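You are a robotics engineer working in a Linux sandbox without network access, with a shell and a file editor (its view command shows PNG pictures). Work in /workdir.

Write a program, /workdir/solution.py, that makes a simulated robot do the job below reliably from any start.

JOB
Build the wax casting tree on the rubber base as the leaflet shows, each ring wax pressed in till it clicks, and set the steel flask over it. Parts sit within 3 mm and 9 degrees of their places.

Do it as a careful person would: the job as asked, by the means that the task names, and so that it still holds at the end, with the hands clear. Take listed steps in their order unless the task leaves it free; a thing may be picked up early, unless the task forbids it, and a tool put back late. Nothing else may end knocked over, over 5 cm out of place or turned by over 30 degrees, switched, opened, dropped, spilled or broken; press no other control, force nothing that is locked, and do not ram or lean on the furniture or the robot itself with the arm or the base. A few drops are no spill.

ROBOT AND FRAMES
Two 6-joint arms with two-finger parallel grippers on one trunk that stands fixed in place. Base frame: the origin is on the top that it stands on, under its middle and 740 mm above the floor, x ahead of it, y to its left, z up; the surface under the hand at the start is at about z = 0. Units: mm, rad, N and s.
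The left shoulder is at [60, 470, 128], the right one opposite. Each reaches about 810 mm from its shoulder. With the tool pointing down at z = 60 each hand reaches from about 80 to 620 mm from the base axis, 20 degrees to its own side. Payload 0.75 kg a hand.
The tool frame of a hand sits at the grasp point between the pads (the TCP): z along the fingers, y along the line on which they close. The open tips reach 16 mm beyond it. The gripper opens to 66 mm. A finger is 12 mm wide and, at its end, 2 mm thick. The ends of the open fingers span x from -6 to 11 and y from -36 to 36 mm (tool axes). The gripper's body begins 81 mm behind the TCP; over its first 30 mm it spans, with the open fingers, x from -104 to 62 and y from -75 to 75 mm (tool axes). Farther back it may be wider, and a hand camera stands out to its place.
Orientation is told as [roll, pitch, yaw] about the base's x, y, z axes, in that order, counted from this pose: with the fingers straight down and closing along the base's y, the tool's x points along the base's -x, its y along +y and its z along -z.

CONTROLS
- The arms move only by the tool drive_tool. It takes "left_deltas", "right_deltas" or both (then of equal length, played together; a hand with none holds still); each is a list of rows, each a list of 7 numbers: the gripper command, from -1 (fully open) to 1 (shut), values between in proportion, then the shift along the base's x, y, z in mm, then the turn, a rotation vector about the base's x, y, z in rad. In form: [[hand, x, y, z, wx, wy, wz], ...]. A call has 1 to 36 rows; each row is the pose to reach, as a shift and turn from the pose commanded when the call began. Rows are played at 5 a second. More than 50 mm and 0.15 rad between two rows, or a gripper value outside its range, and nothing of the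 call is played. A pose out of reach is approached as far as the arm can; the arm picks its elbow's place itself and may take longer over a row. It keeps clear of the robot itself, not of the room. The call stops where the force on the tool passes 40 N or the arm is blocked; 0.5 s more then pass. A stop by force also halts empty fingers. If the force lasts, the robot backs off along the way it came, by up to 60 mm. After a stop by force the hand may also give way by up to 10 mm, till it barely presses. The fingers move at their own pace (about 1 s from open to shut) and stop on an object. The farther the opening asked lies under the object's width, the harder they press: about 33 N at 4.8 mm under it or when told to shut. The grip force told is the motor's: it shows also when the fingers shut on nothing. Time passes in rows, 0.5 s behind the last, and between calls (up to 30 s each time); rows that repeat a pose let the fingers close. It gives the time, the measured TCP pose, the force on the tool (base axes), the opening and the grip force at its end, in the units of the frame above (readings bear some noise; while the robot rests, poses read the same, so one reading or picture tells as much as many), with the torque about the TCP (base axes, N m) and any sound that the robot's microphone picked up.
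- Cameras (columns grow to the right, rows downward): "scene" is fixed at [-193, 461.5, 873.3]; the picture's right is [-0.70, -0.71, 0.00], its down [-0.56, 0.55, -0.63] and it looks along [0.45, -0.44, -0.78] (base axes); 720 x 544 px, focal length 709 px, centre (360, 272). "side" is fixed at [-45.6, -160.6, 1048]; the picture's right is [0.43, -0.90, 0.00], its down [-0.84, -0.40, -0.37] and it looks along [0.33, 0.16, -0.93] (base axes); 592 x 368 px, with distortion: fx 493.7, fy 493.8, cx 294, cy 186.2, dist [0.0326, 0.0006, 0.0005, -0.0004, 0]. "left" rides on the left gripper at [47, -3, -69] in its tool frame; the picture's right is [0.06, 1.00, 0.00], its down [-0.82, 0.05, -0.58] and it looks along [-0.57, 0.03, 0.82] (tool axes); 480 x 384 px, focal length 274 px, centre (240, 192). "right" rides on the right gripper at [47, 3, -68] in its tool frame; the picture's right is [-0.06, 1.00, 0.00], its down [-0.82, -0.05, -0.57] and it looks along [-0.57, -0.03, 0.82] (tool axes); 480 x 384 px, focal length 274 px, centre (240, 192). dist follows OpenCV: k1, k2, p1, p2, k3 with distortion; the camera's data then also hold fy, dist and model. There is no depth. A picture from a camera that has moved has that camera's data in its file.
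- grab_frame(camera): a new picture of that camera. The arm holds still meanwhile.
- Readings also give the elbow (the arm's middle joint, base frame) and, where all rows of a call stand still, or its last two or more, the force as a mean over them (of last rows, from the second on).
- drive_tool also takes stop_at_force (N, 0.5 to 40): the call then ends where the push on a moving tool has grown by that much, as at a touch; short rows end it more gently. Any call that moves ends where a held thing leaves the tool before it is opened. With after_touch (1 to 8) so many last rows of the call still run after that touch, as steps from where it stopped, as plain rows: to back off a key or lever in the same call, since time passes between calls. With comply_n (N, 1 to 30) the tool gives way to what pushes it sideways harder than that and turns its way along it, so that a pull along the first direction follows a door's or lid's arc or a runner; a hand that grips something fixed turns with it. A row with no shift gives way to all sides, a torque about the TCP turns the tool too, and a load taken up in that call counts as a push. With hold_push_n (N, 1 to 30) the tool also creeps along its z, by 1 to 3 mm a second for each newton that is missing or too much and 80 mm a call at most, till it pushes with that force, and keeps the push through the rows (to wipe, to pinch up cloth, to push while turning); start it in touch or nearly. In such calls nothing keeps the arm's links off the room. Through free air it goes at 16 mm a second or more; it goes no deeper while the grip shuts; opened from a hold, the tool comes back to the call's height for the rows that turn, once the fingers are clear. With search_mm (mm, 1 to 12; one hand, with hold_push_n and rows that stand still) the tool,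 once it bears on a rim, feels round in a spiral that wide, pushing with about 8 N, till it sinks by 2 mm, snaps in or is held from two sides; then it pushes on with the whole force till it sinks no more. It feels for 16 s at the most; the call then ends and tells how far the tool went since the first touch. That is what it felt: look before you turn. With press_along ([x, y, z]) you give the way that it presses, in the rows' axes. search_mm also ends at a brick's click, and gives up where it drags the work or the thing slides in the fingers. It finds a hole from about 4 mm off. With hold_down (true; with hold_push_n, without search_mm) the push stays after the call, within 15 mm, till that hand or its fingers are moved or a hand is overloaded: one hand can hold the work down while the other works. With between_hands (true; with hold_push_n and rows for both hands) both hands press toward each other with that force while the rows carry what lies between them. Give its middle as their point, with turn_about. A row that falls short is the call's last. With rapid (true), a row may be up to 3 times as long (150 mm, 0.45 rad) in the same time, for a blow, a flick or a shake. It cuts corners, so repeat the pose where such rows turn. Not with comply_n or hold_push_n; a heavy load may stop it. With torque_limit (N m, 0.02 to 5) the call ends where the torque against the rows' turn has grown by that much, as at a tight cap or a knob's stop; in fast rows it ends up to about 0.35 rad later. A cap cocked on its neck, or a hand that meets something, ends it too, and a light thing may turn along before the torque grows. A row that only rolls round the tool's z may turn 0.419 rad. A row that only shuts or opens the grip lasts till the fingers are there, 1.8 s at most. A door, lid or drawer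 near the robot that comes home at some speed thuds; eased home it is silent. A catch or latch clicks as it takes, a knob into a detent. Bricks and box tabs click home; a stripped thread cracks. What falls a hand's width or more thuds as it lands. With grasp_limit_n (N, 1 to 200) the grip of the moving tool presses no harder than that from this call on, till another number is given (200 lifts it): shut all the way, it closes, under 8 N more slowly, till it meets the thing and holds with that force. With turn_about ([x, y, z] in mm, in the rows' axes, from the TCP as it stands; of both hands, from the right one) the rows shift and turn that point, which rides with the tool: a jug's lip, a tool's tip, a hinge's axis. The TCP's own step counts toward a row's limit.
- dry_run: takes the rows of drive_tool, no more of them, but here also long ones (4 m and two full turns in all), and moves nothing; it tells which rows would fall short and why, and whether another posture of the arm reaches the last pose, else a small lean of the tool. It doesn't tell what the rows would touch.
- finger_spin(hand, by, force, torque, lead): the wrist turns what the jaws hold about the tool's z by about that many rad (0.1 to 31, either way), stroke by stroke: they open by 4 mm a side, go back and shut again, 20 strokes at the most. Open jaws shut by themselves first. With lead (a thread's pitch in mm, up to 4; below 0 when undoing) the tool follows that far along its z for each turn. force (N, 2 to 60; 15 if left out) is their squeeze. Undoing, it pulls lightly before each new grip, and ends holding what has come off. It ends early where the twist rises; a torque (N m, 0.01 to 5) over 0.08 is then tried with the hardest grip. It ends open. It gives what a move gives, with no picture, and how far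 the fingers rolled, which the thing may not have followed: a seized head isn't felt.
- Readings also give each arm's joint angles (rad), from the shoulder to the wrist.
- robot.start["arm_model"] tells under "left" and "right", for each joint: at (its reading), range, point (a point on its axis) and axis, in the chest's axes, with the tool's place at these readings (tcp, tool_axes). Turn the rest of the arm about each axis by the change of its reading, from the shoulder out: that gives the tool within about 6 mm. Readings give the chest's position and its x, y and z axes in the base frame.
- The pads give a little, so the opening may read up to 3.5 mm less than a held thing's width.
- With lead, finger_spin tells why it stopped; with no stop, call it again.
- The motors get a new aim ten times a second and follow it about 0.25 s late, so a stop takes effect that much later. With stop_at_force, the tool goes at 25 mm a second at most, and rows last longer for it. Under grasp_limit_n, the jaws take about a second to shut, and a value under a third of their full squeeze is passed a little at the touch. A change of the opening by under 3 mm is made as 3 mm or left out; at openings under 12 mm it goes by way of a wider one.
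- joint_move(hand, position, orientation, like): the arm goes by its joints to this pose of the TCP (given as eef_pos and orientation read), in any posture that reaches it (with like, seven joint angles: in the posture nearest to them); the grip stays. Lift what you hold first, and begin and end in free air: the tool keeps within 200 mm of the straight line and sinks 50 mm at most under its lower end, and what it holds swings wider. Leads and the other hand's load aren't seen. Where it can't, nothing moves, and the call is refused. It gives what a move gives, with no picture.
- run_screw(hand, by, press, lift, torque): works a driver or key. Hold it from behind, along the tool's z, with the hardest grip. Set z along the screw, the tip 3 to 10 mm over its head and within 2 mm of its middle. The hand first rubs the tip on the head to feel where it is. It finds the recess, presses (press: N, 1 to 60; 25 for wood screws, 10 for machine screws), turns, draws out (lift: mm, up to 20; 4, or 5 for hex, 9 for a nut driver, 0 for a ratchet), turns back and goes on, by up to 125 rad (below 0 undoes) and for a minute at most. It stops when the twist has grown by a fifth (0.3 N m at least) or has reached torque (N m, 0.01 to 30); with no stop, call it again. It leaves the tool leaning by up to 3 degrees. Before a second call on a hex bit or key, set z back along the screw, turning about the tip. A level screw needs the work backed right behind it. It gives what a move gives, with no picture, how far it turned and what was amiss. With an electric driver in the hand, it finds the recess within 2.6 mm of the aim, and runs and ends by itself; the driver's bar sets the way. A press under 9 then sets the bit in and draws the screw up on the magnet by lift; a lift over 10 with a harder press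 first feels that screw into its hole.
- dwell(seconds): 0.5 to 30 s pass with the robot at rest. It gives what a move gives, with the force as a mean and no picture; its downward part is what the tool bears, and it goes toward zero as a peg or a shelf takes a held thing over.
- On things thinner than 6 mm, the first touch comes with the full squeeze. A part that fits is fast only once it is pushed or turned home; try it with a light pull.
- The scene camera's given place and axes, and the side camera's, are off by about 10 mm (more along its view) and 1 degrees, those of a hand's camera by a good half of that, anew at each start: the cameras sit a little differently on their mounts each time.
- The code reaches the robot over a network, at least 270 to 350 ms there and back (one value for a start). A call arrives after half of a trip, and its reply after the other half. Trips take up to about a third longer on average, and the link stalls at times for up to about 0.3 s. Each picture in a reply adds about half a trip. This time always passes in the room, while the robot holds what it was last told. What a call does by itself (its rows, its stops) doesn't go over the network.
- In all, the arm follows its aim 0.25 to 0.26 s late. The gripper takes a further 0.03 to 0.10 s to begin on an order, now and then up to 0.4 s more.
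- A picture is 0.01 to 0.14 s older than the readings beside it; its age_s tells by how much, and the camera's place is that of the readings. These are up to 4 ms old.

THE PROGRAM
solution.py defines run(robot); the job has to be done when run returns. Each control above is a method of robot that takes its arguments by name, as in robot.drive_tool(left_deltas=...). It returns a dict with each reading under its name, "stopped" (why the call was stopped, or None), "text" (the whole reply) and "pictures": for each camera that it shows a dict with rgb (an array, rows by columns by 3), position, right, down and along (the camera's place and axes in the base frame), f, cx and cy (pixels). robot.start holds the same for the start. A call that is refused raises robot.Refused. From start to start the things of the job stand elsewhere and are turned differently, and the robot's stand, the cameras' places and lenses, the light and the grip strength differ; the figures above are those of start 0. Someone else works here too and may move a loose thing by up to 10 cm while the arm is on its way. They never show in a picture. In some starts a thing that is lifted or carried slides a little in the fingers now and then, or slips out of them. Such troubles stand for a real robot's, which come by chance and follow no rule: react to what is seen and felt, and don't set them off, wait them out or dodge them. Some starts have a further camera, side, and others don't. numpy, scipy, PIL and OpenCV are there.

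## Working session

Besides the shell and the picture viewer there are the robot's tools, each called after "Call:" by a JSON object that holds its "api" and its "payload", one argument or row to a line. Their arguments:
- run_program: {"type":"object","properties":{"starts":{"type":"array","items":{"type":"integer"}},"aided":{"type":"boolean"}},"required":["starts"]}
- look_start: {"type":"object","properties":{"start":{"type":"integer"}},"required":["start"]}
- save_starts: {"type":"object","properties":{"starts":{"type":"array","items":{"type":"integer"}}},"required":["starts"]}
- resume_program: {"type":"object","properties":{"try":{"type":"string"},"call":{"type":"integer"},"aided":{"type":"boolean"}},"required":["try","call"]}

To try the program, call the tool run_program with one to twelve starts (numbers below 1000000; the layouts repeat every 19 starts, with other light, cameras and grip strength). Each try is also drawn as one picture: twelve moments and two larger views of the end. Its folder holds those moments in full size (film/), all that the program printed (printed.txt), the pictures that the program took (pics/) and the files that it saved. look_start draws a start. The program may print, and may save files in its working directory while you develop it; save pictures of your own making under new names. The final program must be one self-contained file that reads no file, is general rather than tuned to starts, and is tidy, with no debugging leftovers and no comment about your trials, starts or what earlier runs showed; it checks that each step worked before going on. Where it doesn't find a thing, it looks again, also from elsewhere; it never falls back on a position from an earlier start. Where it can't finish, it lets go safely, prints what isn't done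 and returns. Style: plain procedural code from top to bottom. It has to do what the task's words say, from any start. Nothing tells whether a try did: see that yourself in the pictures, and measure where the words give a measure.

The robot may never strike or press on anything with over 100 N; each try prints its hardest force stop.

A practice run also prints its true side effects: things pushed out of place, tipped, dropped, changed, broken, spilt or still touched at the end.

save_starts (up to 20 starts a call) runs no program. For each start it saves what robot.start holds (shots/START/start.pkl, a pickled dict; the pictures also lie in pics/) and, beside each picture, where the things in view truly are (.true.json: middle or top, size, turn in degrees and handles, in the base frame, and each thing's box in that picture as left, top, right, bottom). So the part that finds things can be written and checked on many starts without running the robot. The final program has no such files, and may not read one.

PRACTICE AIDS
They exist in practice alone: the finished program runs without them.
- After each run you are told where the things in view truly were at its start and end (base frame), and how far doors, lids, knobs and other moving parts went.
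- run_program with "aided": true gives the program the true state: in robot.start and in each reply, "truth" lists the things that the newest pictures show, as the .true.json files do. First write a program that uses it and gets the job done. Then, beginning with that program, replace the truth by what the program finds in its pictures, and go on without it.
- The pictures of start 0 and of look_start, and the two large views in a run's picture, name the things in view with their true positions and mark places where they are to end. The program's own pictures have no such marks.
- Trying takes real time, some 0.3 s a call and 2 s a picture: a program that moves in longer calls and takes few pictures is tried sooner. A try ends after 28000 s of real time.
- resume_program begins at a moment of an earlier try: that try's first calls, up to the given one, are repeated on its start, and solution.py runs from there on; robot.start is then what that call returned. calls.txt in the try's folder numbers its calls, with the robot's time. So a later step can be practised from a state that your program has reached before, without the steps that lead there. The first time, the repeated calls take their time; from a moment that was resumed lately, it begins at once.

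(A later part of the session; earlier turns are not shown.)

```bash
cd /workdir && cat src/p1*.py src/p2*.py
```

```text
"""Builds the wax casting tree on the rubber base and sets the flask over it.

Each part has a 3D model whose outline is fitted to the hand cameras' pictures.
A survey of the table finds the parts and calibrates both arms. Then the parts
are fetched in the leaflet's order, lined up by sight, seated and checked.
Units are mm, rad and N. Poses are 4 x 4 matrices in the base frame. A hand's
frame has the tool's axes and its origin midway between the fingertips.
"""
from types import SimpleNamespace as Record

import cv2
import numpy as np
from scipy.spatial import cKDTree
from scipy.spatial.transform import Rotation

PI = np.pi
UP = np.array([0., 0., 1.])
world = Record(robot=None, arms=[], things=[], base=None, astray=[], clicks=0)


class Trouble(Exception):
    """A step did not work as planned."""


# ---------------------------------------------------------------- poses

def pose(R=np.eye(3), p=(0, 0, 0)):
    T = np.eye(4)
    T[:3, :3], T[:3, 3] = R, p
    return T


def turn(x=0., y=0., z=0.):
    return pose(cv2.Rodrigues(np.array([x, y, z], float))[0])


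def shift(x=0., y=0., z=0.):
    return pose(p=(x, y, z))


def inv(T):
    return pose(T[:3, :3].T, -T[:3, 3] @ T[:3, :3])


def apply(T, points):
    return np.asarray(points) @ T[:3, :3].T + T[:3, 3]


def nudge(T, d):
    """T shifted by d[:3] and turned about its own origin by d[3:6]."""
    return pose(turn(*d[3:6])[:3, :3] @ T[:3, :3], T[:3, 3] + d[:3])


def diff(A, B):
    """The nudge that takes B to A."""
    return np.r_[A[:3, 3] - B[:3, 3], Rotation.from_matrix(A[:3, :3] @ B[:3, :3].T).as_rotvec()]


def norm(v):
    return np.linalg.norm(v, axis=-1)


def first(row):
    return row[0]


def apart(A, B):
    return norm(A[:2, 3] - B[:2, 3])


def yaw_of(T):
    return np.arctan2(T[1, 0], T[0, 0])


def on_table(x, y, yaw=0.):
    return shift(x, y) @ turn(z=yaw)


def upright(T):
    return shift(*T[:3, 3]) @ turn(z=yaw_of(T))


def trust(sigmas, frame=np.eye(4), T=None):
    """Information matrix of a pose T that may shift along and turn about the frame's axes by so much."""
    A = np.kron(np.eye(2), frame[:3, :3].T)
    if T is not None:
        A[:3, 3:] = np.cross(frame[:3, 3] - T[:3, 3], frame[:3, :3].T)
    return A.T @ np.diag(np.asarray(sigmas, float) ** -2) @ A


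# ---------------------------------------------------------------- shapes

def circle(count):
    a = np.arange(count) * 2 * PI / count
    return np.c_[np.cos(a), np.sin(a), 0 * a]


def grid(x0, x1, y0, y1, step):
    return np.mgrid[x0:x1 + 1e-6:step, y0:y1 + 1e-6:step].reshape(2, -1).T


def subdivide(rows, step):
    out = []
    for a, b in zip(rows, rows[1:]):
        n = max(1, int(np.ceil(norm(b - a).max() / step)))
        out += [a + (b - a) * k / n for k in range(n)]
    return np.array(out + [rows[-1]])


def loft(loops, step=7):
    """Outward-facing quads that join a series of closed loops."""
    G = np.asarray(loops, float)
    G = subdivide(subdivide(np.concatenate([G, G[:, :1]], 1), step).swapaxes(0, 1), step)
    Q = np.stack([G[:-1, :-1], G[1:, :-1], G[1:, 1:], G[:-1, 1:]], 2).reshape(-1, 4, 3)
    volume = (np.cross(Q[:, 2] - Q[:, 0], Q[:, 3] - Q[:, 1]) * Q.mean(1)).sum()
    return Q if volume > 0 else Q[:, ::-1]


def lathe(profile, sides=24):
    """A profile of (radius, z) spun about z; four sides give a square bar."""
    a = (np.arange(sides) + .5) * 2 * PI / sides
    k = 2 ** .5 if sides == 4 else 1 + (PI / sides) ** 2 / 5
    return loft([np.c_[r * k * np.cos(a), r * k * np.sin(a), np.full(sides, z)] for r, z in profile])


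def stack(sections, step=7):
    """A solid through rectangles given as (x0, x1, y0, y1, z)."""
    L = [np.array([[a, c, z], [b, c, z], [b, d, z], [a, d, z]], float) for a, b, c, d, z in sections]
    return loft([L[0] * 0 + L[0].mean(0)] + L + [L[-1] * 0 + L[-1].mean(0)], step)


def box(x0, x1, y0, y1, z0, z1):
    return stack([(x0, x1, y0, y1, z0), (x0, x1, y0, y1, z1)])


def tube(r0, r1, z0, z1, bevel=0.):
    b = max(bevel, .01)
    return [(r0, z0), (r1 - b, z0), (r1, z0 + b), (r1, z1 - b), (r1 - b, z1), (r0, z1), (r0, z0)]


def mesh(*solids):
    """Faces of the solids, and points along their convex edges with both faces' normals."""
    normals, edges = [], []
    for Q in solids:
        N = np.cross(Q[:, 2] - Q[:, 0], Q[:, 3] - Q[:, 1])
        N /= norm(N)[:, None]
        normals.append(N)
        A, B = Q.reshape(-1, 3), np.roll(Q, -1, 1).reshape(-1, 3)
        real = norm(B - A) > 1e-6
        A, B, N = A[real], B[real], np.repeat(N, 4, 0)[real]
        i, j = cKDTree(A + B).query_pairs(1e-5, output_type='ndarray').T
        convex = (np.cross(N[i], N[j]) * (B - A)[i]).sum(1) > .01 * norm(B - A)[i]
        for a, b, n1, n2 in zip(A[i[convex]], B[i[convex]], N[i[convex]], N[j[convex]]):
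            n = int(np.ceil(norm(b - a) / 1.5))
            edges += [(a + (b - a) * (k + .5) / n, (b - a) / n, n1, n2) for k in range(n)]
    quads = np.concatenate(solids)
    corners = quads.reshape(-1, 3)
    cloud = corners[np.unique((corners / 2.5).round(), axis=0, return_index=True)[1]]
    low, high = corners.min(0), corners.max(0)
    return Record(quads=quads, normals=np.concatenate(normals), centres=quads.mean(1), edges=np.array(edges),
                  cloud=cloud, middle=(low + high) / 2, radius=norm(corners - (low + high) / 2).max())


def ring_mesh(*head):
    """A ring in the xz plane about its origin, with its stem along -z."""
    band = apply(turn(x=PI / 2), lathe(tube(8.5, 10.52, -3.55, 3.55, .5), 40))
    stem = lathe([(0, -STEM_TIP), (1.5, -STEM_TIP), (2, 2.5 - STEM_TIP), (2, -COLLAR), (3.6, -COLLAR),
                  (3.6, -11.7), (2.6, -11.7), (2.6, -10.2), (0, -10.2)], 16)
    return mesh(band, stem, *head)


def runner_mesh():
    branch = [box(7.5, 23.3, -2.9, 2.9, .8, 5.95),
              lathe([(0, 0), (5.12, 0), (5.12, 11.95), (0, 11.95)]) + [BRANCH, 0, 0]]
    return mesh(lathe(tube(4.3, 8.27, 0, 11.95, .55), 4),
                *[apply(quarter, solid) for solid in branch for quarter in QUARTERS])


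QUARTERS = [turn(z=k * PI / 2) for k in range(4)]
BRANCH = 27.5      # from a runner's middle to its sockets
COLLAR = 13.7      # from a ring's middle to the collar that seats on a socket
STEM_TIP = 20.7    # from a ring's middle to the end of its stem
FINGER = [(-4.9, 4.9, 0, 1.9, 0), (-28.6, 17.8, 6.6, 30.6, -65), (-32, 25, 7.8, 31, -77), (-32, 25, 9, 31, -96)]
SHAPES = dict(
    base=mesh(lathe([(0, 0), (52.4, 0), (52.4, 15.8), (51.7, 16.5), (48, 16.5), (47, 5), (14, 5), (10, 22),
                     (0, 22)], 64)),
    rod=mesh(box(-4, 4, -4, 4, 0, 76)),
    runner=runner_mesh(),
    spacer=mesh(lathe(tube(6, 8.9, 0, 34, .2), 32)),
    blue=ring_mesh(),
    green=ring_mesh(box(-6.5, 6.5, -4.9, 4.9, 8.7, 12)),
    purple=ring_mesh(lathe([(0, 8.3), (4.6, 8.3), (7, 10.5), (7, 13), (4.7, 14.8), (0, 14.8)])),
    flask=mesh(lathe(tube(43.5, 45, 0, 120), 64)),
    rack=mesh(box(-15.7, 15.7, -110, 110, 0, 16.3)),
    block=mesh(box(-19.7, 19.7, -24.7, 24.7, 0, 23.7)),
    leaflet=mesh(stack([(0, 193, -210, 210, 0), (134, 136, -210, 210, 265)], 14)),
    post=mesh(lathe([(0, 0), (52, 0), (52, 45), (40, 75), (28, 110), (28, 400), (0, 400)])),
    pedestal=mesh(lathe([(0, 0), (108, 0), (108, 12), (70, 14), (65, 130), (0, 130)])),
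    finger=mesh(stack(FINGER)),
    thumb=mesh(stack([(a, b, -d, -c, z) for a, b, c, d, z in FINGER])))

# The ways that each kind of thing rests: its pose over a spot of the table,
# and the turn about the vertical after which it looks the same (0: any turn).
RESTS = dict(
    base=dict(upright=(shift(), 0)),
    flask=dict(upright=(shift(), 0)),
    rod=dict(racked=(shift(z=4), PI / 2), upright=(shift(), PI / 2), lying=(shift(0, 38, 4) @ turn(x=PI / 2), PI)),
    runner=dict(upright=(shift(), PI / 2), inverted=(shift(z=12) @ turn(x=PI), PI / 2)),
    spacer=dict(upright=(shift(), 0), lying=(shift(0, 17, 9) @ turn(x=PI / 2), PI)),
    blue=dict(racked=(shift(z=16 + COLLAR), PI), lying=(shift(z=4) @ turn(x=PI / 2), 2 * PI)),
    green=dict(lying=(shift(z=4.5) @ turn(x=1.52), 2 * PI)),
    purple=dict(lying=(shift(z=5.4) @ turn(x=1.43), 2 * PI)))
KINDS = dict(black=['base'], red=['rod', 'spacer'], orange=['runner'], yellow=['runner'],
             blue=['blue'], green=['green'], purple=['purple'])


def new_thing(kind, colour, T, rest=None):
    """A thing's pose T counts from its owner: the table (None), another thing or an arm."""
    return Record(kind=kind, colour=colour, shape=SHAPES[kind], T=T, rest=rest, owner=None, seat=None, clicked=False)


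def title(thing):
    return f'{thing.colour} {"ring" if thing.kind == thing.colour else thing.kind}'


def place(thing):
    return thing.T if thing.owner is None else place(thing.owner) @ thing.T


def put(thing, T, owner):
    thing.T, thing.owner = (T if owner is None else inv(place(owner)) @ T), owner


def all_but(*things):
    return [t for t in world.things if not any(t is u for u in things)]


def loose(kind, colour):
    return [t for t in world.things if (t.kind, t.colour) == (kind, colour) and t.owner is None]


def load(owner):
    """All that an arm holds, or that is mounted on a thing."""
    return [u for t in world.things if t.owner is owner for u in [t] + load(t)]


def tree():
    return [world.base] + load(world.base)


# ---------------------------------------------------------------- pictures

HUES = dict(red=(-20, 10), orange=(10, 24), wood=(24, 39), yellow=(39, 60), green=(110, 165),
            blue=(205, 245), purple=(255, 305))


def colour_cast(rgb):
    pixels = rgb[::4, ::4].reshape(-1, 3).astype(float)
    grey = pixels[(pixels.min(1) > 60) & (np.ptp(pixels, axis=1) < .3 * pixels.max(1))]
    return np.median(grey / grey.mean(1, keepdims=True), 0) if len(grey) else np.ones(3)


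def develop(pic):
    """Adds brightness, colour and a soft mask for each colour of thing to a picture."""
    image = (pic.rgb / pic.arm.cast).astype(np.float32)
    ycc = cv2.cvtColor(image, cv2.COLOR_RGB2YCrCb)
    pic.luma, pic.chroma = ycc[..., 0].copy(), ycc[..., 1:].copy()
    hue, sat, value = cv2.split(cv2.cvtColor(cv2.GaussianBlur(image, (0, 0), .7), cv2.COLOR_RGB2HSV))
    hue = (hue + 30) % 360 - 30
    vivid = np.clip((sat * value - 4) / (value * .11 + 4) - .5, 0, 1)
    pic.masks = {name: vivid * ((hue > a) & (hue <= b)) for name, (a, b) in HUES.items()}
    pic.masks['black'] = (1 - vivid) * np.clip((88 - pic.luma) / 16, 0, 1)
    return pic


def project(pic, points):
    P = (points - pic.T[:3, 3]) @ pic.T[:3, :3]
    return P[..., :2] / np.maximum(P[..., 2:], 1) * pic.f + pic.centre


def ray(pic, pixel):
    return pic.T[:3, :3] @ np.r_[(pixel - pic.centre) / pic.f, 1]


def ground(pic, pixel, z):
    """The point at height z that a pixel shows."""
    way = ray(pic, pixel)
    return pic.T[:3, 3] + way * (z - pic.T[2, 3]) / min(way[2], -.05)


def in_view(pic, pixels, border=4):
    return ((pixels > border) & (pixels < np.array(pic.rgb.shape[1::-1]) - 1 - border)).all(-1)


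def sample(image, pixels, mode=cv2.INTER_LINEAR):
    return cv2.remap(image, pixels.astype(np.float32), None, mode, borderMode=cv2.BORDER_REPLICATE)


def fingers(pic):
    return [(SHAPES['finger'], pic.hand @ shift(y=pic.opening / 2), 'black'),
            (SHAPES['thumb'], pic.hand @ shift(y=-pic.opening / 2), 'black')]


def render(pic, items):
    """A picture of the (shape, pose, colour) items in which a pixel holds its item's number."""
    labels = np.zeros(pic.rgb.shape[:2], np.uint8)
    faces, numbers = [], []
    for k, (shape, T, _) in enumerate(items):
        eye = apply(inv(T), pic.T[:3, 3])
        quads = apply(T, shape.quads[(shape.normals * (shape.centres - eye)).sum(1) < 0])
        faces.append(quads[((quads - pic.T[:3, 3]) @ pic.T[:3, 2]).min(1) > 4])
        numbers += [k + 1] * len(faces[-1])
    faces = np.concatenate(faces)
    corners = (project(pic, faces) * 16).round().astype(np.int32)
    for k in np.argsort(-norm(faces.mean(1) - pic.T[:3, 3])):
        cv2.fillConvexPoly(labels, corners[k], numbers[k], 8, 4)
    return labels


def neighbours(pic, group):
    """The fingers, and the other things that may overlap the group in the picture."""
    def cone(thing):
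        way = apply(place(thing), thing.shape.middle) - pic.T[:3, 3]
        return way / norm(way), np.arcsin(min(1, thing.shape.radius / norm(way)))
    cones = [cone(t) for t in group]
    items = fingers(pic)
    for thing in all_but(*group):
        way, width = cone(thing)
        if thing.colour and any(way @ w > np.cos(width + a) for w, a in cones):
            items.append((thing.shape, place(thing), thing.colour))
    return items


def outline(pic, items, k, labels):
    """Points of item k's visible outline, with outward normals and lengths in the picture."""
    shape, T, colour = items[k]
    point, along, n1, n2 = shape.edges.swapaxes(0, 1)
    view = point - apply(inv(T), pic.T[:3, 3])
    side = (n1 * view).sum(1)
    rim = (point[:, 2] > 119.995) & (norm(point[:, :2]) > 44.5) & (colour == 'steel')
    keep = (side * (n2 * view).sum(1) < 0) | rim
    keep[keep] = in_view(pic, project(pic, apply(T, point[keep])))
    points = apply(T, point[keep])
    if not keep.any():
        return points, np.zeros((0, 2)), np.zeros(0)
    pixels = project(pic, points)
    step = project(pic, apply(T, (point + along)[keep])) - pixels
    length = norm(step) + 1e-9
    normal = step[:, ::-1] * [1, -1] * (np.sign(side[keep]) / length)[:, None]
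    seen = sample(labels, pixels[:, None] + normal[:, None] * np.array([[-.7], [2], [3.5]]), cv2.INTER_NEAREST)
    alike = np.array([False] + [c == colour for _, _, c in items])
    good = (seen[:, 0] == k + 1) & (rim[keep] | ~alike[seen[:, 1:]].any(1))
    return points[good], normal[good], np.minimum(length[good], 6)


def find_edges(pic, colour, pixels, normal, reach):
    """Where along each normal this colour ends, and whether such an edge shows."""
    s = np.arange(-reach - 3, reach + 3.1, .5)
    lines = pixels[:, None] + normal[:, None] * s[:, None]
    luma = sample(pic.luma, lines)
    slope = luma[:, 8:-4] - luma[:, 4:-8]
    if colour == 'steel':
        slope, weight = abs(slope), .5
    elif colour == 'black':
        weight = .3 * sample(pic.masks[colour], lines)[:, 2:-10]
    else:
        mask = sample(pic.masks[colour], lines)
        chroma = sample(pic.chroma, lines) * (100 / (cv2.GaussianBlur(luma, (0, 1), 2.2) + 15))[..., None] ** .3
        slope = np.hypot(norm(chroma[:, 8:-4] - chroma[:, 4:-8]), .3 * slope)
        weight = np.maximum(mask[:, 2:-10], mask[:, 4:-8]) * (1 - .9 * mask[:, 11:-1])
    s = s[7:-7]
    a, b, c = slope[:, :-2], slope[:, 1:-1], slope[:, 2:]
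    merit = (slope * weight)[:, 1:-1] * np.exp(-.5 * (s / reach) ** 2) * ((b >= a) & (b > c))
    best = np.arange(len(pixels)), merit.argmax(1)
    offset = s[best[1]] + np.clip(.25 * (a - c)[best] / np.minimum((a - 2 * b + c)[best], -1e-6), -.5, .5)
    return pixels + normal * offset[:, None], merit[best] > 1.5


def slide_onto(pic, items, count, reach):
    """The picture shift that lays the first items best on their colours."""
    labels = render(pic, items)
    x, y, w, h = cv2.boundingRect(((labels > 0) & (labels <= count)).astype(np.uint8))
    if w == 0:
        return np.zeros(2)
    clear = render(pic, fingers(pic)) == 0
    grid = np.arange(-reach, reach + 1)
    merit = -.02 * (grid[:, None] ** 2 + grid ** 2)
    for colour in {c for _, _, c in items[:count]} - {'steel'}:
        own = np.isin(labels[y:y + h, x:x + w], [k + 1 for k in range(count) if items[k][2] == colour])
        mask = np.pad((pic.masks[colour] - .4) * clear, reach)[y:y + h + 2 * reach, x:x + w + 2 * reach]
        merit = merit + cv2.matchTemplate(mask, own.astype(np.float32), cv2.TM_CCORR)
    return np.array(cv2.minMaxLoc(merit)[3], float) - reach


def fit(pic, group, prior, slide=0, reaches=(6, 4, 2), anchor=None):
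    """Fits things that move as one to a picture, giving a new pose of the first of them.

    prior tells how well the anchor (by default the present pose) is known.
    The score is the share of the visible outline that lies on edges.
    """
    T = place(group[0])
    anchor = T if anchor is None else anchor
    members = [(t.shape, inv(T) @ place(t), t.colour) for t in group]
    others = neighbours(pic, group)
    result, blur = Record(T=T, score=0., length=0., info=np.zeros((6, 6))), 0.
    if slide:
        middle = apply(T, group[0].shape.middle)
        pixel = project(pic, middle)
        moved = slide_onto(pic, [(s, T @ G, c) for s, G, c in members] + others, len(group), slide)
        J = (project(pic, middle + np.eye(3)) - pixel).T
        T = shift(*np.linalg.solve(J.T @ J + prior[:3, :3] * .01, J.T @ moved)) @ T
    for reach in reaches:
        items = [(s, T @ G, c) for s, G, c in members] + others
        labels = render(pic, items)
        rows = []
        for k, thing in enumerate(group):
            points, normal, length = outline(pic, items, k, labels)
            if len(points):
                rows.append((apply(inv(T), points), normal, length,
                             *find_edges(pic, thing.colour, project(pic, points), normal, reach)))
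        if not rows:
            return result
        local, normal, length, edge, found = (np.concatenate(column) for column in zip(*rows))
        for _ in range(4):
            points = apply(T, local)
            P = apply(inv(pic.T), points)
            miss = ((edge - project(pic, points)) * normal).sum(1)
            slope = (np.c_[normal, -(normal * P[:, :2]).sum(1) / P[:, 2]] * pic.f / P[:, 2:]) @ pic.T[:3, :3].T
            J = np.c_[slope, np.cross(points - T[:3, 3], slope)]
            weight = found * length / 8 / (1 + ((miss - blur) / (.3 + reach / 3)) ** 2) ** 2
            share = weight / (weight.sum() + 16)  # blur moves all edges in or out alike
            blur, gain = share @ miss, (J - share @ J).T * weight
            info = gain @ J
            T = nudge(T, np.linalg.solve(info + prior, gain @ miss - prior @ diff(T, anchor)))
        result = Record(T=T, score=length @ (found & (abs(miss) < 1.2)) / length.sum(), length=length.sum(), info=info)
    return result


def recognise(pic, colour, blob, slack):
    """The resting thing that best explains a blob of colour, or None."""
    pixel = np.argwhere(blob).mean(0)[::-1]
    guesses = []
    for kind in KINDS[colour]:
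        for rest, (lie, period) in RESTS[kind].items():
            shape, tried = SHAPES[kind], []
            for yaw in np.arange(0, period, PI / 10) if period else [0]:
                T = turn(z=yaw) @ lie
                middle = apply(T, shape.middle)
                T = shift(*(ground(pic, pixel, middle[2]) - middle)) @ T
                holders = [(t.shape, t.T, t.colour) for t in world.things
                           if rest == 'racked' and t.colour == 'wood' and apart(t.T, T) < t.shape.radius]
                drawn = cv2.findNonZero((render(pic, [(shape, T, colour)] + holders) == 1).astype(np.uint8))
                if drawn is None or not .3 < blob.sum() / len(drawn) < 2.5:
                    continue
                centre = drawn[:, 0].mean(0)
                moved = np.clip((drawn[:, 0] + pixel - centre).round().astype(int), 0, np.array(blob.shape[::-1]) - 1)
                common = blob[moved[:, 1], moved[:, 0]].sum()
                T = shift(*(ground(pic, pixel, middle[2]) - ground(pic, centre, middle[2]))) @ T
                tried.append((common / (len(drawn) + blob.sum() - common), new_thing(kind, colour, T, rest)))
            guesses += sorted(tried, key=lambda g: -g[0])[:3 if period > PI else 1]
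    best = None
    for overlap, thing in guesses:
        if overlap > max(.4, max(g[0] for g in guesses) - .2):
            thing.fit = fit(pic, [thing], trust([10, 10, slack, slack / 250, slack / 250, .3]), reaches=(6, 4, 3, 2))
            thing.T = thing.fit.T
            drawn = render(pic, [(thing.shape, thing.T, colour)] + neighbours(pic, [thing])) == 1
            thing.merit = (thing.fit.score + (drawn & blob).sum() / (drawn | blob).sum()) / 2
            if thing.merit > (best.merit if best else .62):
                best = thing
    return best


def detect(pic, colour, slack=2.):
    """The things of a colour that rest in full view, apart from the known ones."""
    known = [(t.shape, place(t), t.colour) for t in world.things if t.colour == colour or t.kind == 'leaflet']
    labels = render(pic, fingers(pic) + known)
    hidden = cv2.dilate(np.isin(labels, (1, 2)).astype(np.uint8), np.ones((5, 5))) > 0
    hidden[[0, -1]] = hidden[:, [0, -1]] = True
    taken = cv2.dilate((labels > 2).astype(np.uint8), np.ones((7, 7))) > 0
    mask = (pic.masks[colour] > .5).astype(np.uint8)
    mask = cv2.morphologyEx(mask, cv2.MORPH_OPEN if colour == 'black' else cv2.MORPH_CLOSE, np.ones((3, 3)))
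    count, blobs, stats, centres = cv2.connectedComponentsWithStats(mask)
    found = []
    for k in range(1, count):
        x, y, _ = ground(pic, centres[k], 5)
        if stats[k, 4] > 40 and -120 < x < 680 and abs(y) < 600 and norm([x, y, 0] - pic.T[:3, 3]) < 560:
            blob = blobs == k
            if hidden[blob].sum() < .3 * stats[k, 4] ** .5 and taken[blob].mean() < .5:
                found.append(recognise(pic, colour, blob, slack))
    return [thing for thing in found if thing]
```

```bash
cd /workdir && cat src/p3.py src/p4.py src/p5.py
```

```text
# ---------------------------------------------------------------- arms

UPPER_ARM, FOREARM, TOOL_LENGTH = np.array([59.5, 0, 300]), 300., 199.75
JOINT_LOW = np.array([-3., -1.7, .42, -2.9, .25, -2.95])
JOINT_HIGH = np.array([3., 1.19, 3., 2.9, 2.15, 2.95])
# How far the joints end beyond their aim after a falling move and after a rising move.
USUAL_LAG = np.array([[.003, .027, .008, .003, .004, .002], [-.003, .005, -.003, -.003, -.002, -.002]])
STIFFNESS = np.array([43, 265, 227, 10, 37, 10]) * 1e3
TIPS = shift(4, 0, 15)
DOWN = turn(y=PI)


def camera_pose(shot):
    u, _, v = np.linalg.svd(np.c_[shot['right'], shot['down'], shot['along']])
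    return pose(u @ v, shot['position'])


def tool_reading(name, reply):
    return pose(Rotation.from_euler('xyz', reply[name + '_orientation']).as_matrix(), reply[name + '_eef_pos']) @ DOWN


def new_arm(name, start):
    """errors holds 6 joint offsets, 4 joint sags per N m, and a nudge of the hand on the wrist."""
    read = tool_reading(name, start)
    shot = start['pictures'].get(name) or world.robot.grab_frame(camera=name)['pictures'][name]
    camera = inv(read) @ camera_pose(shot)
    shoulder = np.add(start['arm_model'][name]['point'][1], start['chest position'])
    arm = Record(name=name, shoulder=shoulder, side=np.sign(shoulder[1]), errors=np.zeros(16), cast=np.ones(3),
                 camera=inv(TIPS) @ camera, aim=read, aim_known=False, grip=-1., lag=USUAL_LAG.copy(), owner=None)
    take_readings(arm, start)
    return arm


def joints(arm, tool):
    """Joint angles for a tool pose, with the elbow up; a pose out of reach gives a straight arm."""
    wrist = apply(tool, [0, 0, -TOOL_LENGTH]) - arm.shoulder
    upper, crook = norm(UPPER_ARM), np.arctan2(UPPER_ARM[0], UPPER_ARM[2])
    bend = np.arccos(np.clip((wrist @ wrist - upper ** 2 - FOREARM ** 2) / (2 * upper * FOREARM), -1, 1))
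    lean = np.arctan2(norm(wrist[:2]), wrist[2]) - np.arctan2(FOREARM * np.sin(bend), upper + FOREARM * np.cos(bend))
    waist = np.arctan2(wrist[1], wrist[0])
    M = turn(y=-lean - bend) @ turn(z=-waist) @ tool
    return np.array([waist, lean - crook, bend + crook, np.arctan2(M[1, 2], M[0, 2]),
                     np.arccos(np.clip(M[2, 2], -1, 1)), np.arctan2(M[2, 1], -M[2, 0])])


def chain(arm, q):
    """A point on each joint's axis, the axes, and the tool's pose."""
    frames = [shift(*arm.shoulder) @ turn(z=q[0])]
    for link in (turn(y=q[1]), shift(*UPPER_ARM) @ turn(y=q[2]), shift(z=FOREARM) @ turn(z=q[3]),
                 turn(y=q[4]), turn(z=q[5])):
        frames.append(frames[-1] @ link)
    frames = np.array(frames)
    return frames[:, :3, 3], frames[range(6), :3, [2, 1, 1, 2, 1, 2]], frames[5] @ shift(z=TOOL_LENGTH)


def jacobian(arm, q, point):
    origins, axes, _ = chain(arm, q)
    return np.r_[np.cross(axes, point - origins).T, axes.T]


def error_terms(arm, q):
    """How the joint offsets and the sag under the arm's own weight add to the joint angles."""
    origins, axes, tool = chain(arm, q)
    torque = np.zeros(6)
    for n, mass, centre in ((2, .8, .3 * origins[1] + .7 * origins[2]), (3, .75, .4 * origins[2] + .6 * origins[3]),
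                            (6, .85, apply(tool, [-12, 0, -115]))):
        torque[:n] += np.cross(axes[:n], centre - origins[:n])[:, 2] * -.00981 * mass
    return np.c_[np.eye(6), np.diag(torque)[:, 1:5]]


def true_hand(arm, read):
    q = joints(arm, read)
    return chain(arm, q + error_terms(arm, q) @ arm.errors[:10])[2] @ nudge(TIPS, arm.errors[10:])


def joints_for(arm, hand):
    """The joint readings at which the hand truly has this pose."""
    q = joints(arm, hand @ inv(nudge(TIPS, arm.errors[10:])))
    return q - error_terms(arm, q) @ arm.errors[:10]


def joint_room(arm, hand):
    q = joints(arm, hand @ inv(TIPS)) - arm.errors[:6]
    return min((q - JOINT_LOW).min(), (JOINT_HIGH - q).min())


def take_readings(arm, reply):
    arm.reply, arm.read, arm.opening = reply, tool_reading(arm.name, reply), reply[arm.name + '_opening']
    arm.force = np.array(reply.get(arm.name + '_mean force', reply[arm.name + '_ft_force']))
    arm.T = true_hand(arm, arm.read)


def drive(arm, aims, **options):
    """Plays tool poses as rows."""
    for first in range(0, len(aims), 36):
        part = aims[first:first + 36]
        rows = [[arm.grip, *diff(aim, arm.aim).tolist()] for aim in part]
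        try:
            take_readings(arm, world.robot.drive_tool(**{arm.name + '_deltas': rows}, **options))
        except world.robot.Refused as refusal:
            raise Trouble(f'a move was refused: {refusal}')
        arm.aim = part[-1]
        world.clicks += sum(str(arm.reply.get('heard')).count(sound) for sound in ('snap', 'click'))
        if arm.reply['stopped']:
            arm.aim, arm.aim_known = arm.read, False
            raise Trouble(f'the {arm.name} arm was stopped: {arm.reply["stopped"]}')


def pin_aim(arm):
    """Rows count from the commanded pose; an absolute move in free air makes that known again."""
    if not arm.aim_known:
        angles = Rotation.from_matrix((arm.aim @ DOWN)[:3, :3]).as_euler('xyz')
        try:
            take_readings(arm, world.robot.joint_move(hand=arm.name, position=arm.aim[:3, 3].tolist(),
                                                      orientation=angles.tolist(),
                                                      like=arm.reply[arm.name + '_joint angles']))
            arm.aim_known = True
        except world.robot.Refused:
            pass


def move(arm, stations, step=40.):
    """Drives from the present aim through these joint angles, by at most step mm a row."""
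    aims, q = [], joints(arm, arm.aim)
    for goal in stations:
        goal = np.clip(goal, JOINT_LOW - .025, JOINT_HIGH + .025)
        for n in range(1, 200):
            way = [chain(arm, q + (goal - q) * k / n)[2] for k in range(n + 1)]
            if all(norm(d[:3]) < step and norm(d[3:]) < .145 for d in map(diff, way[1:], way)):
                break
        aims, q = aims + way[1:], goal
    drive(arm, aims)


def set_opening(arm, opening, **options):
    arm.grip = float(np.clip(1 - opening / 33, -1, 1))
    drive(arm, [arm.aim] * 2, **options)


def look(arm):
    shot = world.robot.grab_frame(camera=arm.name)['pictures'][arm.name]
    pic = Record(arm=arm, rgb=shot['rgb'], f=shot['f'], centre=np.array([shot['cx'], shot['cy']]) - .5,
                 read=arm.read, opening=arm.opening)
    locate_camera(pic)
    return develop(pic)


def locate_camera(pic):
    pic.hand = true_hand(pic.arm, pic.read)
    pic.T = pic.hand @ pic.arm.camera


# ---------------------------------------------------------------- survey

# Views of the table: bearing from the shoulder toward the table's middle, distance from
# the shoulder, height, and the hand's swivel, backward lean and sideways lean.
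VIEWS = [(.2, 350, 250, 0, .15, 0), (.6, 400, 240, -.6, .3, -.15), (1., 430, 225, 0, .15, 0),
         (1.15, 440, 200, -1.2, .35, -.2), (1.3, 390, 230, .5, .3, .1), (1.75, 250, 240, 0, .45, 0),
         (1.2, 260, 240, -.5, .3, .25), (.8, 330, 200, 1., .4, .2), (.6, 230, 240, 0, .3, 0),
         (.1, 240, 240, .4, .5, -.2)]
PARKED = (.05, 280, 240, 0, 0, 0)
WANTED = {('base', 'black'): 1, ('flask', 'steel'): 1, ('rod', 'red'): 1, ('spacer', 'red'): 1,
          ('runner', 'orange'): 1, ('runner', 'yellow'): 1,
          ('blue', 'blue'): 4, ('green', 'green'): 4, ('purple', 'purple'): 1}


def view_pose(arm, bearing, distance, height, swivel, back, sideways):
    way = -arm.side
    return (on_table(*arm.shoulder[:2], way * bearing) @ shift(distance, 0, height) @ turn(z=way * swivel)
            @ turn(way * sideways, back) @ DOWN)


def fit_fingers(pic, camera):
    """How well the fingers' outline fits, and the camera's pose on the hand that follows from it."""
    bare = Record(**{**vars(pic), 'opening': 1e3, 'T': pic.hand @ camera})
    pair = [new_thing(kind, 'black', T) for kind, (_, T, _) in zip(('finger', 'thumb'), fingers(pic))]
    result = fit(bare, pair, trust([8, 8, 8, .01, .01, .01]), 50, (25, 18, 12, 8, 5, 3, 2))
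    return result.score, inv(result.T @ shift(y=-pic.opening / 2)) @ bare.T


def calibrate_camera(arm, pics):
    """Finds the camera's colour cast and its true place on the hand."""
    arm.cast = np.median([colour_cast(pic.rgb[:len(pic.rgb) // 2]) for pic in pics], 0)
    rough = [fit_fingers(develop(pic), arm.camera @ shift(z=depth))
             for pic, depth in zip(pics, np.linspace(-22, 22, len(pics)))]
    start = pose(arm.camera[:3, :3], max(rough, key=lambda r: r[0])[1][:3, 3])
    fine = sorted((fit_fingers(pic, start) for pic in pics), key=lambda r: -r[0])
    arm.camera = nudge(start, np.median([diff(camera, start) for _, camera in fine[:7]], 0))
    for pic in pics:
        locate_camera(pic)


def sightings(pics, slack):
    seen = []
    for pic in pics:
        for colour in KINDS:
            for thing in detect(pic, colour, slack):
                thing.pic, thing.in_camera = pic, inv(pic.T) @ thing.T
                seen.append(thing)
    return seen


def group_sightings(seen, gate):
    """Lists of the sightings that show one and the same thing, the clearest first."""
    groups = []
    for thing in sorted(seen, key=lambda t: -t.merit):
        near = [(apart(g[0].T, thing.T), k) for k, g in enumerate(groups)
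                if (g[0].kind, g[0].colour, g[0].rest) == (thing.kind, thing.colour, thing.rest)
                and not any(t.pic is thing.pic for t in g)]
        if near and min(near)[0] < gate:
            groups[min(near)[1]].append(thing)
        else:
            groups.append([thing])
    return sorted(groups, key=lambda g: -sum(t.merit - .6 for t in g))


def calibrate_arms(pics, groups):
    """Adjusts both arms' errors till all views agree on where things rest on the table."""
    sigma = np.r_[np.tile([.03] * 6 + [.004] * 4 + [1.2] * 3 + [.005] * 3, 2), [.002] * 6 * len(pics),
                  [100.] * 2 * len(groups)]
    spots = [np.mean([t.T[:2, 3] for t in g], 0) for g in groups]
    x = np.r_[world.arms[0].errors, world.arms[1].errors, np.zeros(len(sigma) - 32)]
    for softness in (1e5, 1e4, 1e3, 100, 20, 10, 10):
        A, b = np.diag(sigma ** -2), -x / sigma ** 2
        for g, group in enumerate(groups):
            for thing in group:
                arm, lie = thing.pic.arm, RESTS[thing.kind][thing.rest][0]
                own = 16 * (arm is world.arms[1]) + np.arange(16)
                play = 32 + 6 * [p is thing.pic for p in pics].index(True) + np.arange(6)
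                spot = 32 + 6 * len(pics) + 2 * g + np.arange(2)
                q = joints(arm, thing.pic.read)
                terms = error_terms(arm, q)
                hand = chain(arm, q + terms @ x[own[:10]] + x[play])[2] @ nudge(TIPS, x[own[10:]])
                T, R = hand @ arm.camera @ thing.in_camera, hand[:3, :3]
                miss = np.r_[T[:2, 3] - spots[g] - x[spot], T[2, 3] - lie[2, 3],
                             np.cross(UP, T[:3, :3] @ lie[2, :3])[:2]]
                by_joints = jacobian(arm, q, T[:3, 3])
                by_hand = np.block([[R, np.cross(R.T, T[:3, 3] - hand[:3, 3]).T], [0 * R, R]])
                J = np.c_[by_joints @ terms, by_hand, by_joints, -np.eye(6, 2)][:5]
                sight = np.r_[T[:3, 3] - thing.pic.T[:3, 3], 0, 0] * .2 / thing.shape.radius
                spread = np.linalg.inv(thing.fit.info + trust([30, 30, 30, .3, .3, .3]))[:5, :5]
                W = np.linalg.inv(4 * spread + np.outer(sight, sight) + np.diag([.05, .05, .05, 1e-5, 1e-5]))
                W /= 1 + miss @ W @ miss / softness
                index = np.r_[own, play, spot]
                A[np.ix_(index, index)] += J.T @ W @ J
                b[index] -= J.T @ W @ miss
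        x += np.linalg.solve(A, b)
    world.arms[0].errors, world.arms[1].errors = x[:16], x[16:32]
    for pic in pics:
        locate_camera(pic)


def settled(thing):
    """A thing's pose set flat on the table, the way that it rests."""
    lie = RESTS[thing.kind][thing.rest][0] if thing.rest else shift()
    spot = thing.T @ inv(lie)
    return on_table(*spot[:2, 3], yaw_of(spot)) @ lie


def holder_of(thing):
    """The rack or block in which a thing stands, if any."""
    for t in world.things:
        if thing.rest == 'racked' and t.colour == 'wood':
            if (abs(apply(inv(t.T), thing.T[:3, 3])) < t.shape.cloud.max(0))[:2].all():
                return t


def sweep(pics, points, tangents, spots):
    """For each spot (x, y), how well an outline set down there lies on edges in all pictures."""
    total, count = np.zeros(len(spots)), np.zeros(len(spots))
    points = (points + np.c_[spots, np.zeros(len(spots))][:, None]).astype(np.float32)
    for pic in pics:
        shade = np.log(cv2.GaussianBlur(pic.luma, (0, 0), 1.2) + 20)
        slope = np.dstack([cv2.Sobel(shade, cv2.CV_32F, 1, 0), cv2.Sobel(shade, cv2.CV_32F, 0, 1)])
        doubled = (slope[..., 0] + 1j * slope[..., 1]) ** 2
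        doubled = cv2.GaussianBlur((doubled / (abs(doubled) + .02)).view(np.float32).reshape(slope.shape), (0, 0), 1.5)
        clear = cv2.erode((render(pic, fingers(pic)) == 0).astype(np.uint8), np.ones((13, 13)))
        pixels = project(pic, points)
        way = project(pic, points + tangents) - pixels
        angle = 2 * np.arctan2(way[..., 1], way[..., 0])
        edge = sample(doubled, pixels)
        shown = in_view(pic, pixels) & (sample(clear, pixels, cv2.INTER_NEAREST) > 0)
        total -= ((edge[..., 0] * np.cos(angle) + edge[..., 1] * np.sin(angle)) * shown).sum(1)
        count += shown.sum(1)
    return total / (count + points.shape[1])


def find_leaflet(pics):
    s = np.linspace(0, 1, 12)[:, None]
    lines = [([0, -210, 0], [0, 210, 0]), ([0, 0, 0], [0, 210, 0]),
             ([0, -210, 0], [100, 0, 198]), ([0, 210, 0], [100, 0, 198])]
    points = np.concatenate([a + s * np.array(d) for a, d in lines])
    tangents = np.concatenate([np.tile(d / norm(d), (len(s), 1)) for _, d in lines])
    spots, found = grid(330, 600, -200, 200, 5), []
    for yaw in np.arange(-.2, .21, .02):
        merit = sweep(pics, apply(turn(z=yaw), points), apply(turn(z=yaw), tangents), spots)
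        found.append((merit.max(), *spots[merit.argmax()], yaw))
    return new_thing('leaflet', None, on_table(*max(found)[1:]))


def find_flask(pics, spots):
    """The flask's rim and the near half of its foot stand out as edges, though its colour does not."""
    points = np.r_[44.5 * circle(32) + 120 * UP, 45 * circle(16)]
    solid = np.concatenate([apply(t.T, t.shape.cloud) for t in world.things if t.colour is None])
    spots = spots[cKDTree(solid[:, :2]).query(spots)[0] > 35]
    merit = sweep(pics, points, np.cross(UP, np.r_[circle(32), circle(16)]), spots)
    return new_thing('flask', 'steel', on_table(*spots[merit.argmax()])) if merit.max() > .2 else None


def find_holders(pics):
    """The wooden racks and the rod's block, from a map of where the pictures show wood."""
    cells = np.dstack([*np.mgrid[0:600:2., -500:500:2.], np.full((300, 500), 16.)])
    votes, views = np.zeros((2, 300, 500))
    for pic in pics:
        pixels = project(pic, cells)
        shown = in_view(pic, pixels) & (sample(render(pic, fingers(pic)), pixels, cv2.INTER_NEAREST) == 0)
        shown = shown * (1 - sample(pic.masks['blue'] + pic.masks['red'], pixels))
        if any(t.kind == 'flask' for t in world.things):
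            flask = [(t.shape, t.T, t.colour) for t in world.things if t.kind == 'flask']
            shown *= sample(render(pic, flask), pixels, cv2.INTER_NEAREST) == 0
        votes, views = votes + shown * sample(pic.masks['wood'], pixels), views + shown
    wood = cv2.morphologyEx((votes > .6 * views + .1).astype(np.uint8), cv2.MORPH_CLOSE, np.ones((15, 15)))
    wood = cv2.morphologyEx(wood, cv2.MORPH_OPEN, np.ones((7, 7)))
    found = []
    for contour in cv2.findContours(wood, cv2.RETR_EXTERNAL, cv2.CHAIN_APPROX_NONE)[0]:
        (x, y), (a, b), angle = cv2.minAreaRect(cells[contour[:, 0, 1], contour[:, 0, 0], :2].astype(np.float32))
        kind = 'rack' if 150 < max(a, b) < 245 else 'block' if 38 < max(a, b) < 70 else None
        if kind and 24 < min(a, b) < 55:
            found.append(new_thing(kind, 'wood', on_table(x, y, np.radians(angle) + (a > b) * PI / 2)))
    return found


def missing():
    return {key: n - sum((t.kind, t.colour) == key for t in world.things) for key, n in WANTED.items()}


def adopt(groups):
    """Takes the best-seen things into the world, as far as such things are missing."""
    for group in groups:
        thing = group[0]
        if missing()[thing.kind, thing.colour] and not any(
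                t.colour == thing.colour and apart(place(t), thing.T) < 14 for t in world.things):
            thing.T[:2, 3] = np.median([t.T[:2, 3] for t in group], 0)
            if holder_of(thing):
                thing.T[:3, :3] = holder_of(thing).T[:3, :3]
            world.things.append(new_thing(thing.kind, thing.colour, settled(thing), thing.rest))


def understand(pics):
    """Calibrates cameras and arms on the first pictures, and maps the table."""
    for arm in world.arms:
        calibrate_camera(arm, [pic for pic in pics if pic.arm is arm])
    seen = sightings(pics, 12)
    for gate, unsure in ((40, ('rod', 'blue')), (14, ('rod',))):
        groups = group_sightings([t for t in seen if t.kind not in unsure], gate)
        calibrate_arms(pics, [g for g in groups if len(g) > 1])
        for thing in seen:
            thing.T = thing.pic.T @ thing.in_camera
    world.things = [find_leaflet(pics), new_thing('post', None, shift(x=-5))]
    world.things += [new_thing('pedestal', None, shift(*arm.shoulder[:2])) for arm in world.arms]
    world.things += filter(None, [find_flask(pics, grid(-40, 600, -520, 520, 5))])
    world.things += find_holders(pics)
    groups = group_sightings(sightings(pics, 2), 12)
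    calibrate_arms(pics, [g for g in groups if len(g) > 1])
    adopt(groups)


def survey():
    """Both hands look the table over from above."""
    world.arms = [new_arm(name, world.robot.start) for name in ('left', 'right')]
    for arm in world.arms:
        pin_aim(arm)
        move(arm, [joints_for(arm, view_pose(arm, *PARKED))])
    pics = []
    for arm in world.arms:
        for view in VIEWS:
            move(arm, [joints_for(arm, view_pose(arm, *view))] * 2)
            pics.append(look(arm))
        move(arm, [joints_for(arm, view_pose(arm, *PARKED))])
    understand(pics)


# ---------------------------------------------------------------- keeping clear

# Gripper rail, camera, bracket and wrist in the hand's frame, as lowest and highest corner.
HAND_BOXES = np.array([[(-34, -75, -127), (26, 75, -96)], [(26, -25, -135), (59, 25, -79)],
                       [(-108, -30, -165), (-30, 30, -116)], [(-35, -40, -245), (35, 40, -127)]], float)


def other(arm):
    return world.arms[arm is world.arms[0]]


def cloud_of(things):
    return np.concatenate([apply(place(t), t.shape.cloud) for t in things])


def obstacles(arm):
    """Points on everything but what the arm holds, and on the other hand."""
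    hand = np.concatenate([box(*corners.T.ravel())[::9, 0] for corners in HAND_BOXES])
    return np.r_[cloud_of(all_but(*world.astray, *load(arm)) + tree()), apply(other(arm).T, hand)]


def outside(margins):
    return norm(np.maximum(margins, 0)) + np.minimum(margins.max(-1), 0)


def clearance(arm, hand, opening, points):
    """The room left around the fingers, and around the rest of the hand and the forearm."""
    origins = chain(arm, joints(arm, hand @ inv(TIPS)))[0]
    elbow, forearm = origins[2], origins[3] - origins[2]
    tall = points[points[:, 2] > origins[3, 2] - 110] - elbow
    body = norm(tall - np.outer(np.clip(tall @ forearm / FOREARM ** 2, 0, 1), forearm)).min(initial=99) - 45
    local = apply(inv(hand), points)
    local = local[(abs(local - [-25, 0, -110]) < [125, 115, 160]).all(1)]
    for low, high in HAND_BOXES:
        body = min(body, outside(np.maximum(low - local, local - high)).min(initial=99),
                   hand[2, 3] + np.minimum(hand[2, :3] * low, hand[2, :3] * high).sum())
    x, y, z = local.T
    y = abs(y) - opening / 2
    x0, x1, y0, y1 = (np.interp(-z, [-s[4] for s in FINGER], [s[k] for s in FINGER]) for k in range(4))
    margins = np.c_[np.maximum(x0 - x, x - x1), np.maximum(y0 - y, y - y1), np.maximum(z, -96 - z)]
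    return outside(margins).min(initial=99), body


def raised(arm, hand, height, inward=0.):
    """The pose at another height, drawn toward the shoulder as far as the arm's reach needs."""
    toward = np.r_[arm.shoulder[:2] - hand[:2, 3], 0]
    poses = [shift(*toward / norm(toward) * (inward + d) + (height - hand[2, 3]) * UP) @ hand
             for d in range(0, 130, 5)]
    return next((T for T in poses if joint_room(arm, T) > -.02), poses[0])


def route_room(arm, stations, points, near):
    """The least room for the hand and its load on the way through these joint angles."""
    carried = apply(inv(arm.T), cloud_of(load(arm)))[::5] if load(arm) else np.zeros((1, 3))
    room = 99.
    for q in subdivide(np.array(stations), .09):
        hand = true_hand(arm, chain(arm, np.clip(q, JOINT_LOW, JOINT_HIGH))[2])
        cargo = apply(hand, carried)
        room = min(room, cargo[:, 2].min(), near.query(cargo, distance_upper_bound=40)[0].min(),
                   *clearance(arm, hand, arm.opening, points))
        if room < 0:
            break
    return room


def travel(arm, goal):
    """Goes up, across as low as is safe, and down to the goal."""
    points = obstacles(arm)
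    near, routes = cKDTree(points), []
    lowest = max(min(arm.T[2, 3], goal[2, 3]), 40)
    for inward, height in [(d, h) for d in (0, 60, 140) for h in lowest + np.arange(0, 240, 30) if h < 330]:
        ends = [raised(arm, T, max(height, T[2, 3])) for T in (arm.T, goal)]
        poses = [ends[0], *[raised(arm, T, T[2, 3], inward) for T in ends if inward], ends[1]]
        routes.append((route_room(arm, [joints_for(arm, T) for T in poses], points, near), poses))
        if routes[-1][0] > 24:
            break
    room, poses = max(routes, key=lambda r: r[0])
    if room < 3:
        raise Trouble('there is no clear way for the arm')
    pin_aim(arm)
    move(arm, [joints_for(arm, T) - arm.lag.mean(0) for T in poses + [goal]], 30 if load(arm) else 42)


def steer(arm, goal, step=6., free=True):
    """Moves the hand straight to the goal, leading each joint by the lag that it has in that direction."""
    way = diff(goal, arm.T)
    count = int(max(norm(way[:3]) / step, norm(way[3:]) / .06)) + 1
    path = np.array([joints_for(arm, nudge(arm.T, way * k / count)) for k in range(count + 1)])
    if abs(np.diff(path, axis=0)).max() > .5:
        raise Trouble('the arm cannot follow a straight line there')
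    rising = .5 + np.clip((path[-1] - path[0]) / .003, -.5, .5)
    share = np.array([1 - rising, rising])
    move(arm, np.r_[path, path[-1:]] - (share * arm.lag).sum(0))
    if free:
        arm.lag += .35 * share * np.clip(joints(arm, arm.read) - path[-1], -.02, .02)


def settle_at(arm, goal, tolerance=1., tries=3):
    for _ in range(tries):
        steer(arm, goal)
        if norm(diff(arm.T, goal) * [1, 1, .6, 30, 30, 30]) < tolerance:
            break


def park(arm):
    if norm(arm.T[:3, 3] - view_pose(arm, *PARKED)[:3, 3]) > 40:
        travel(arm, view_pose(arm, *PARKED))
```

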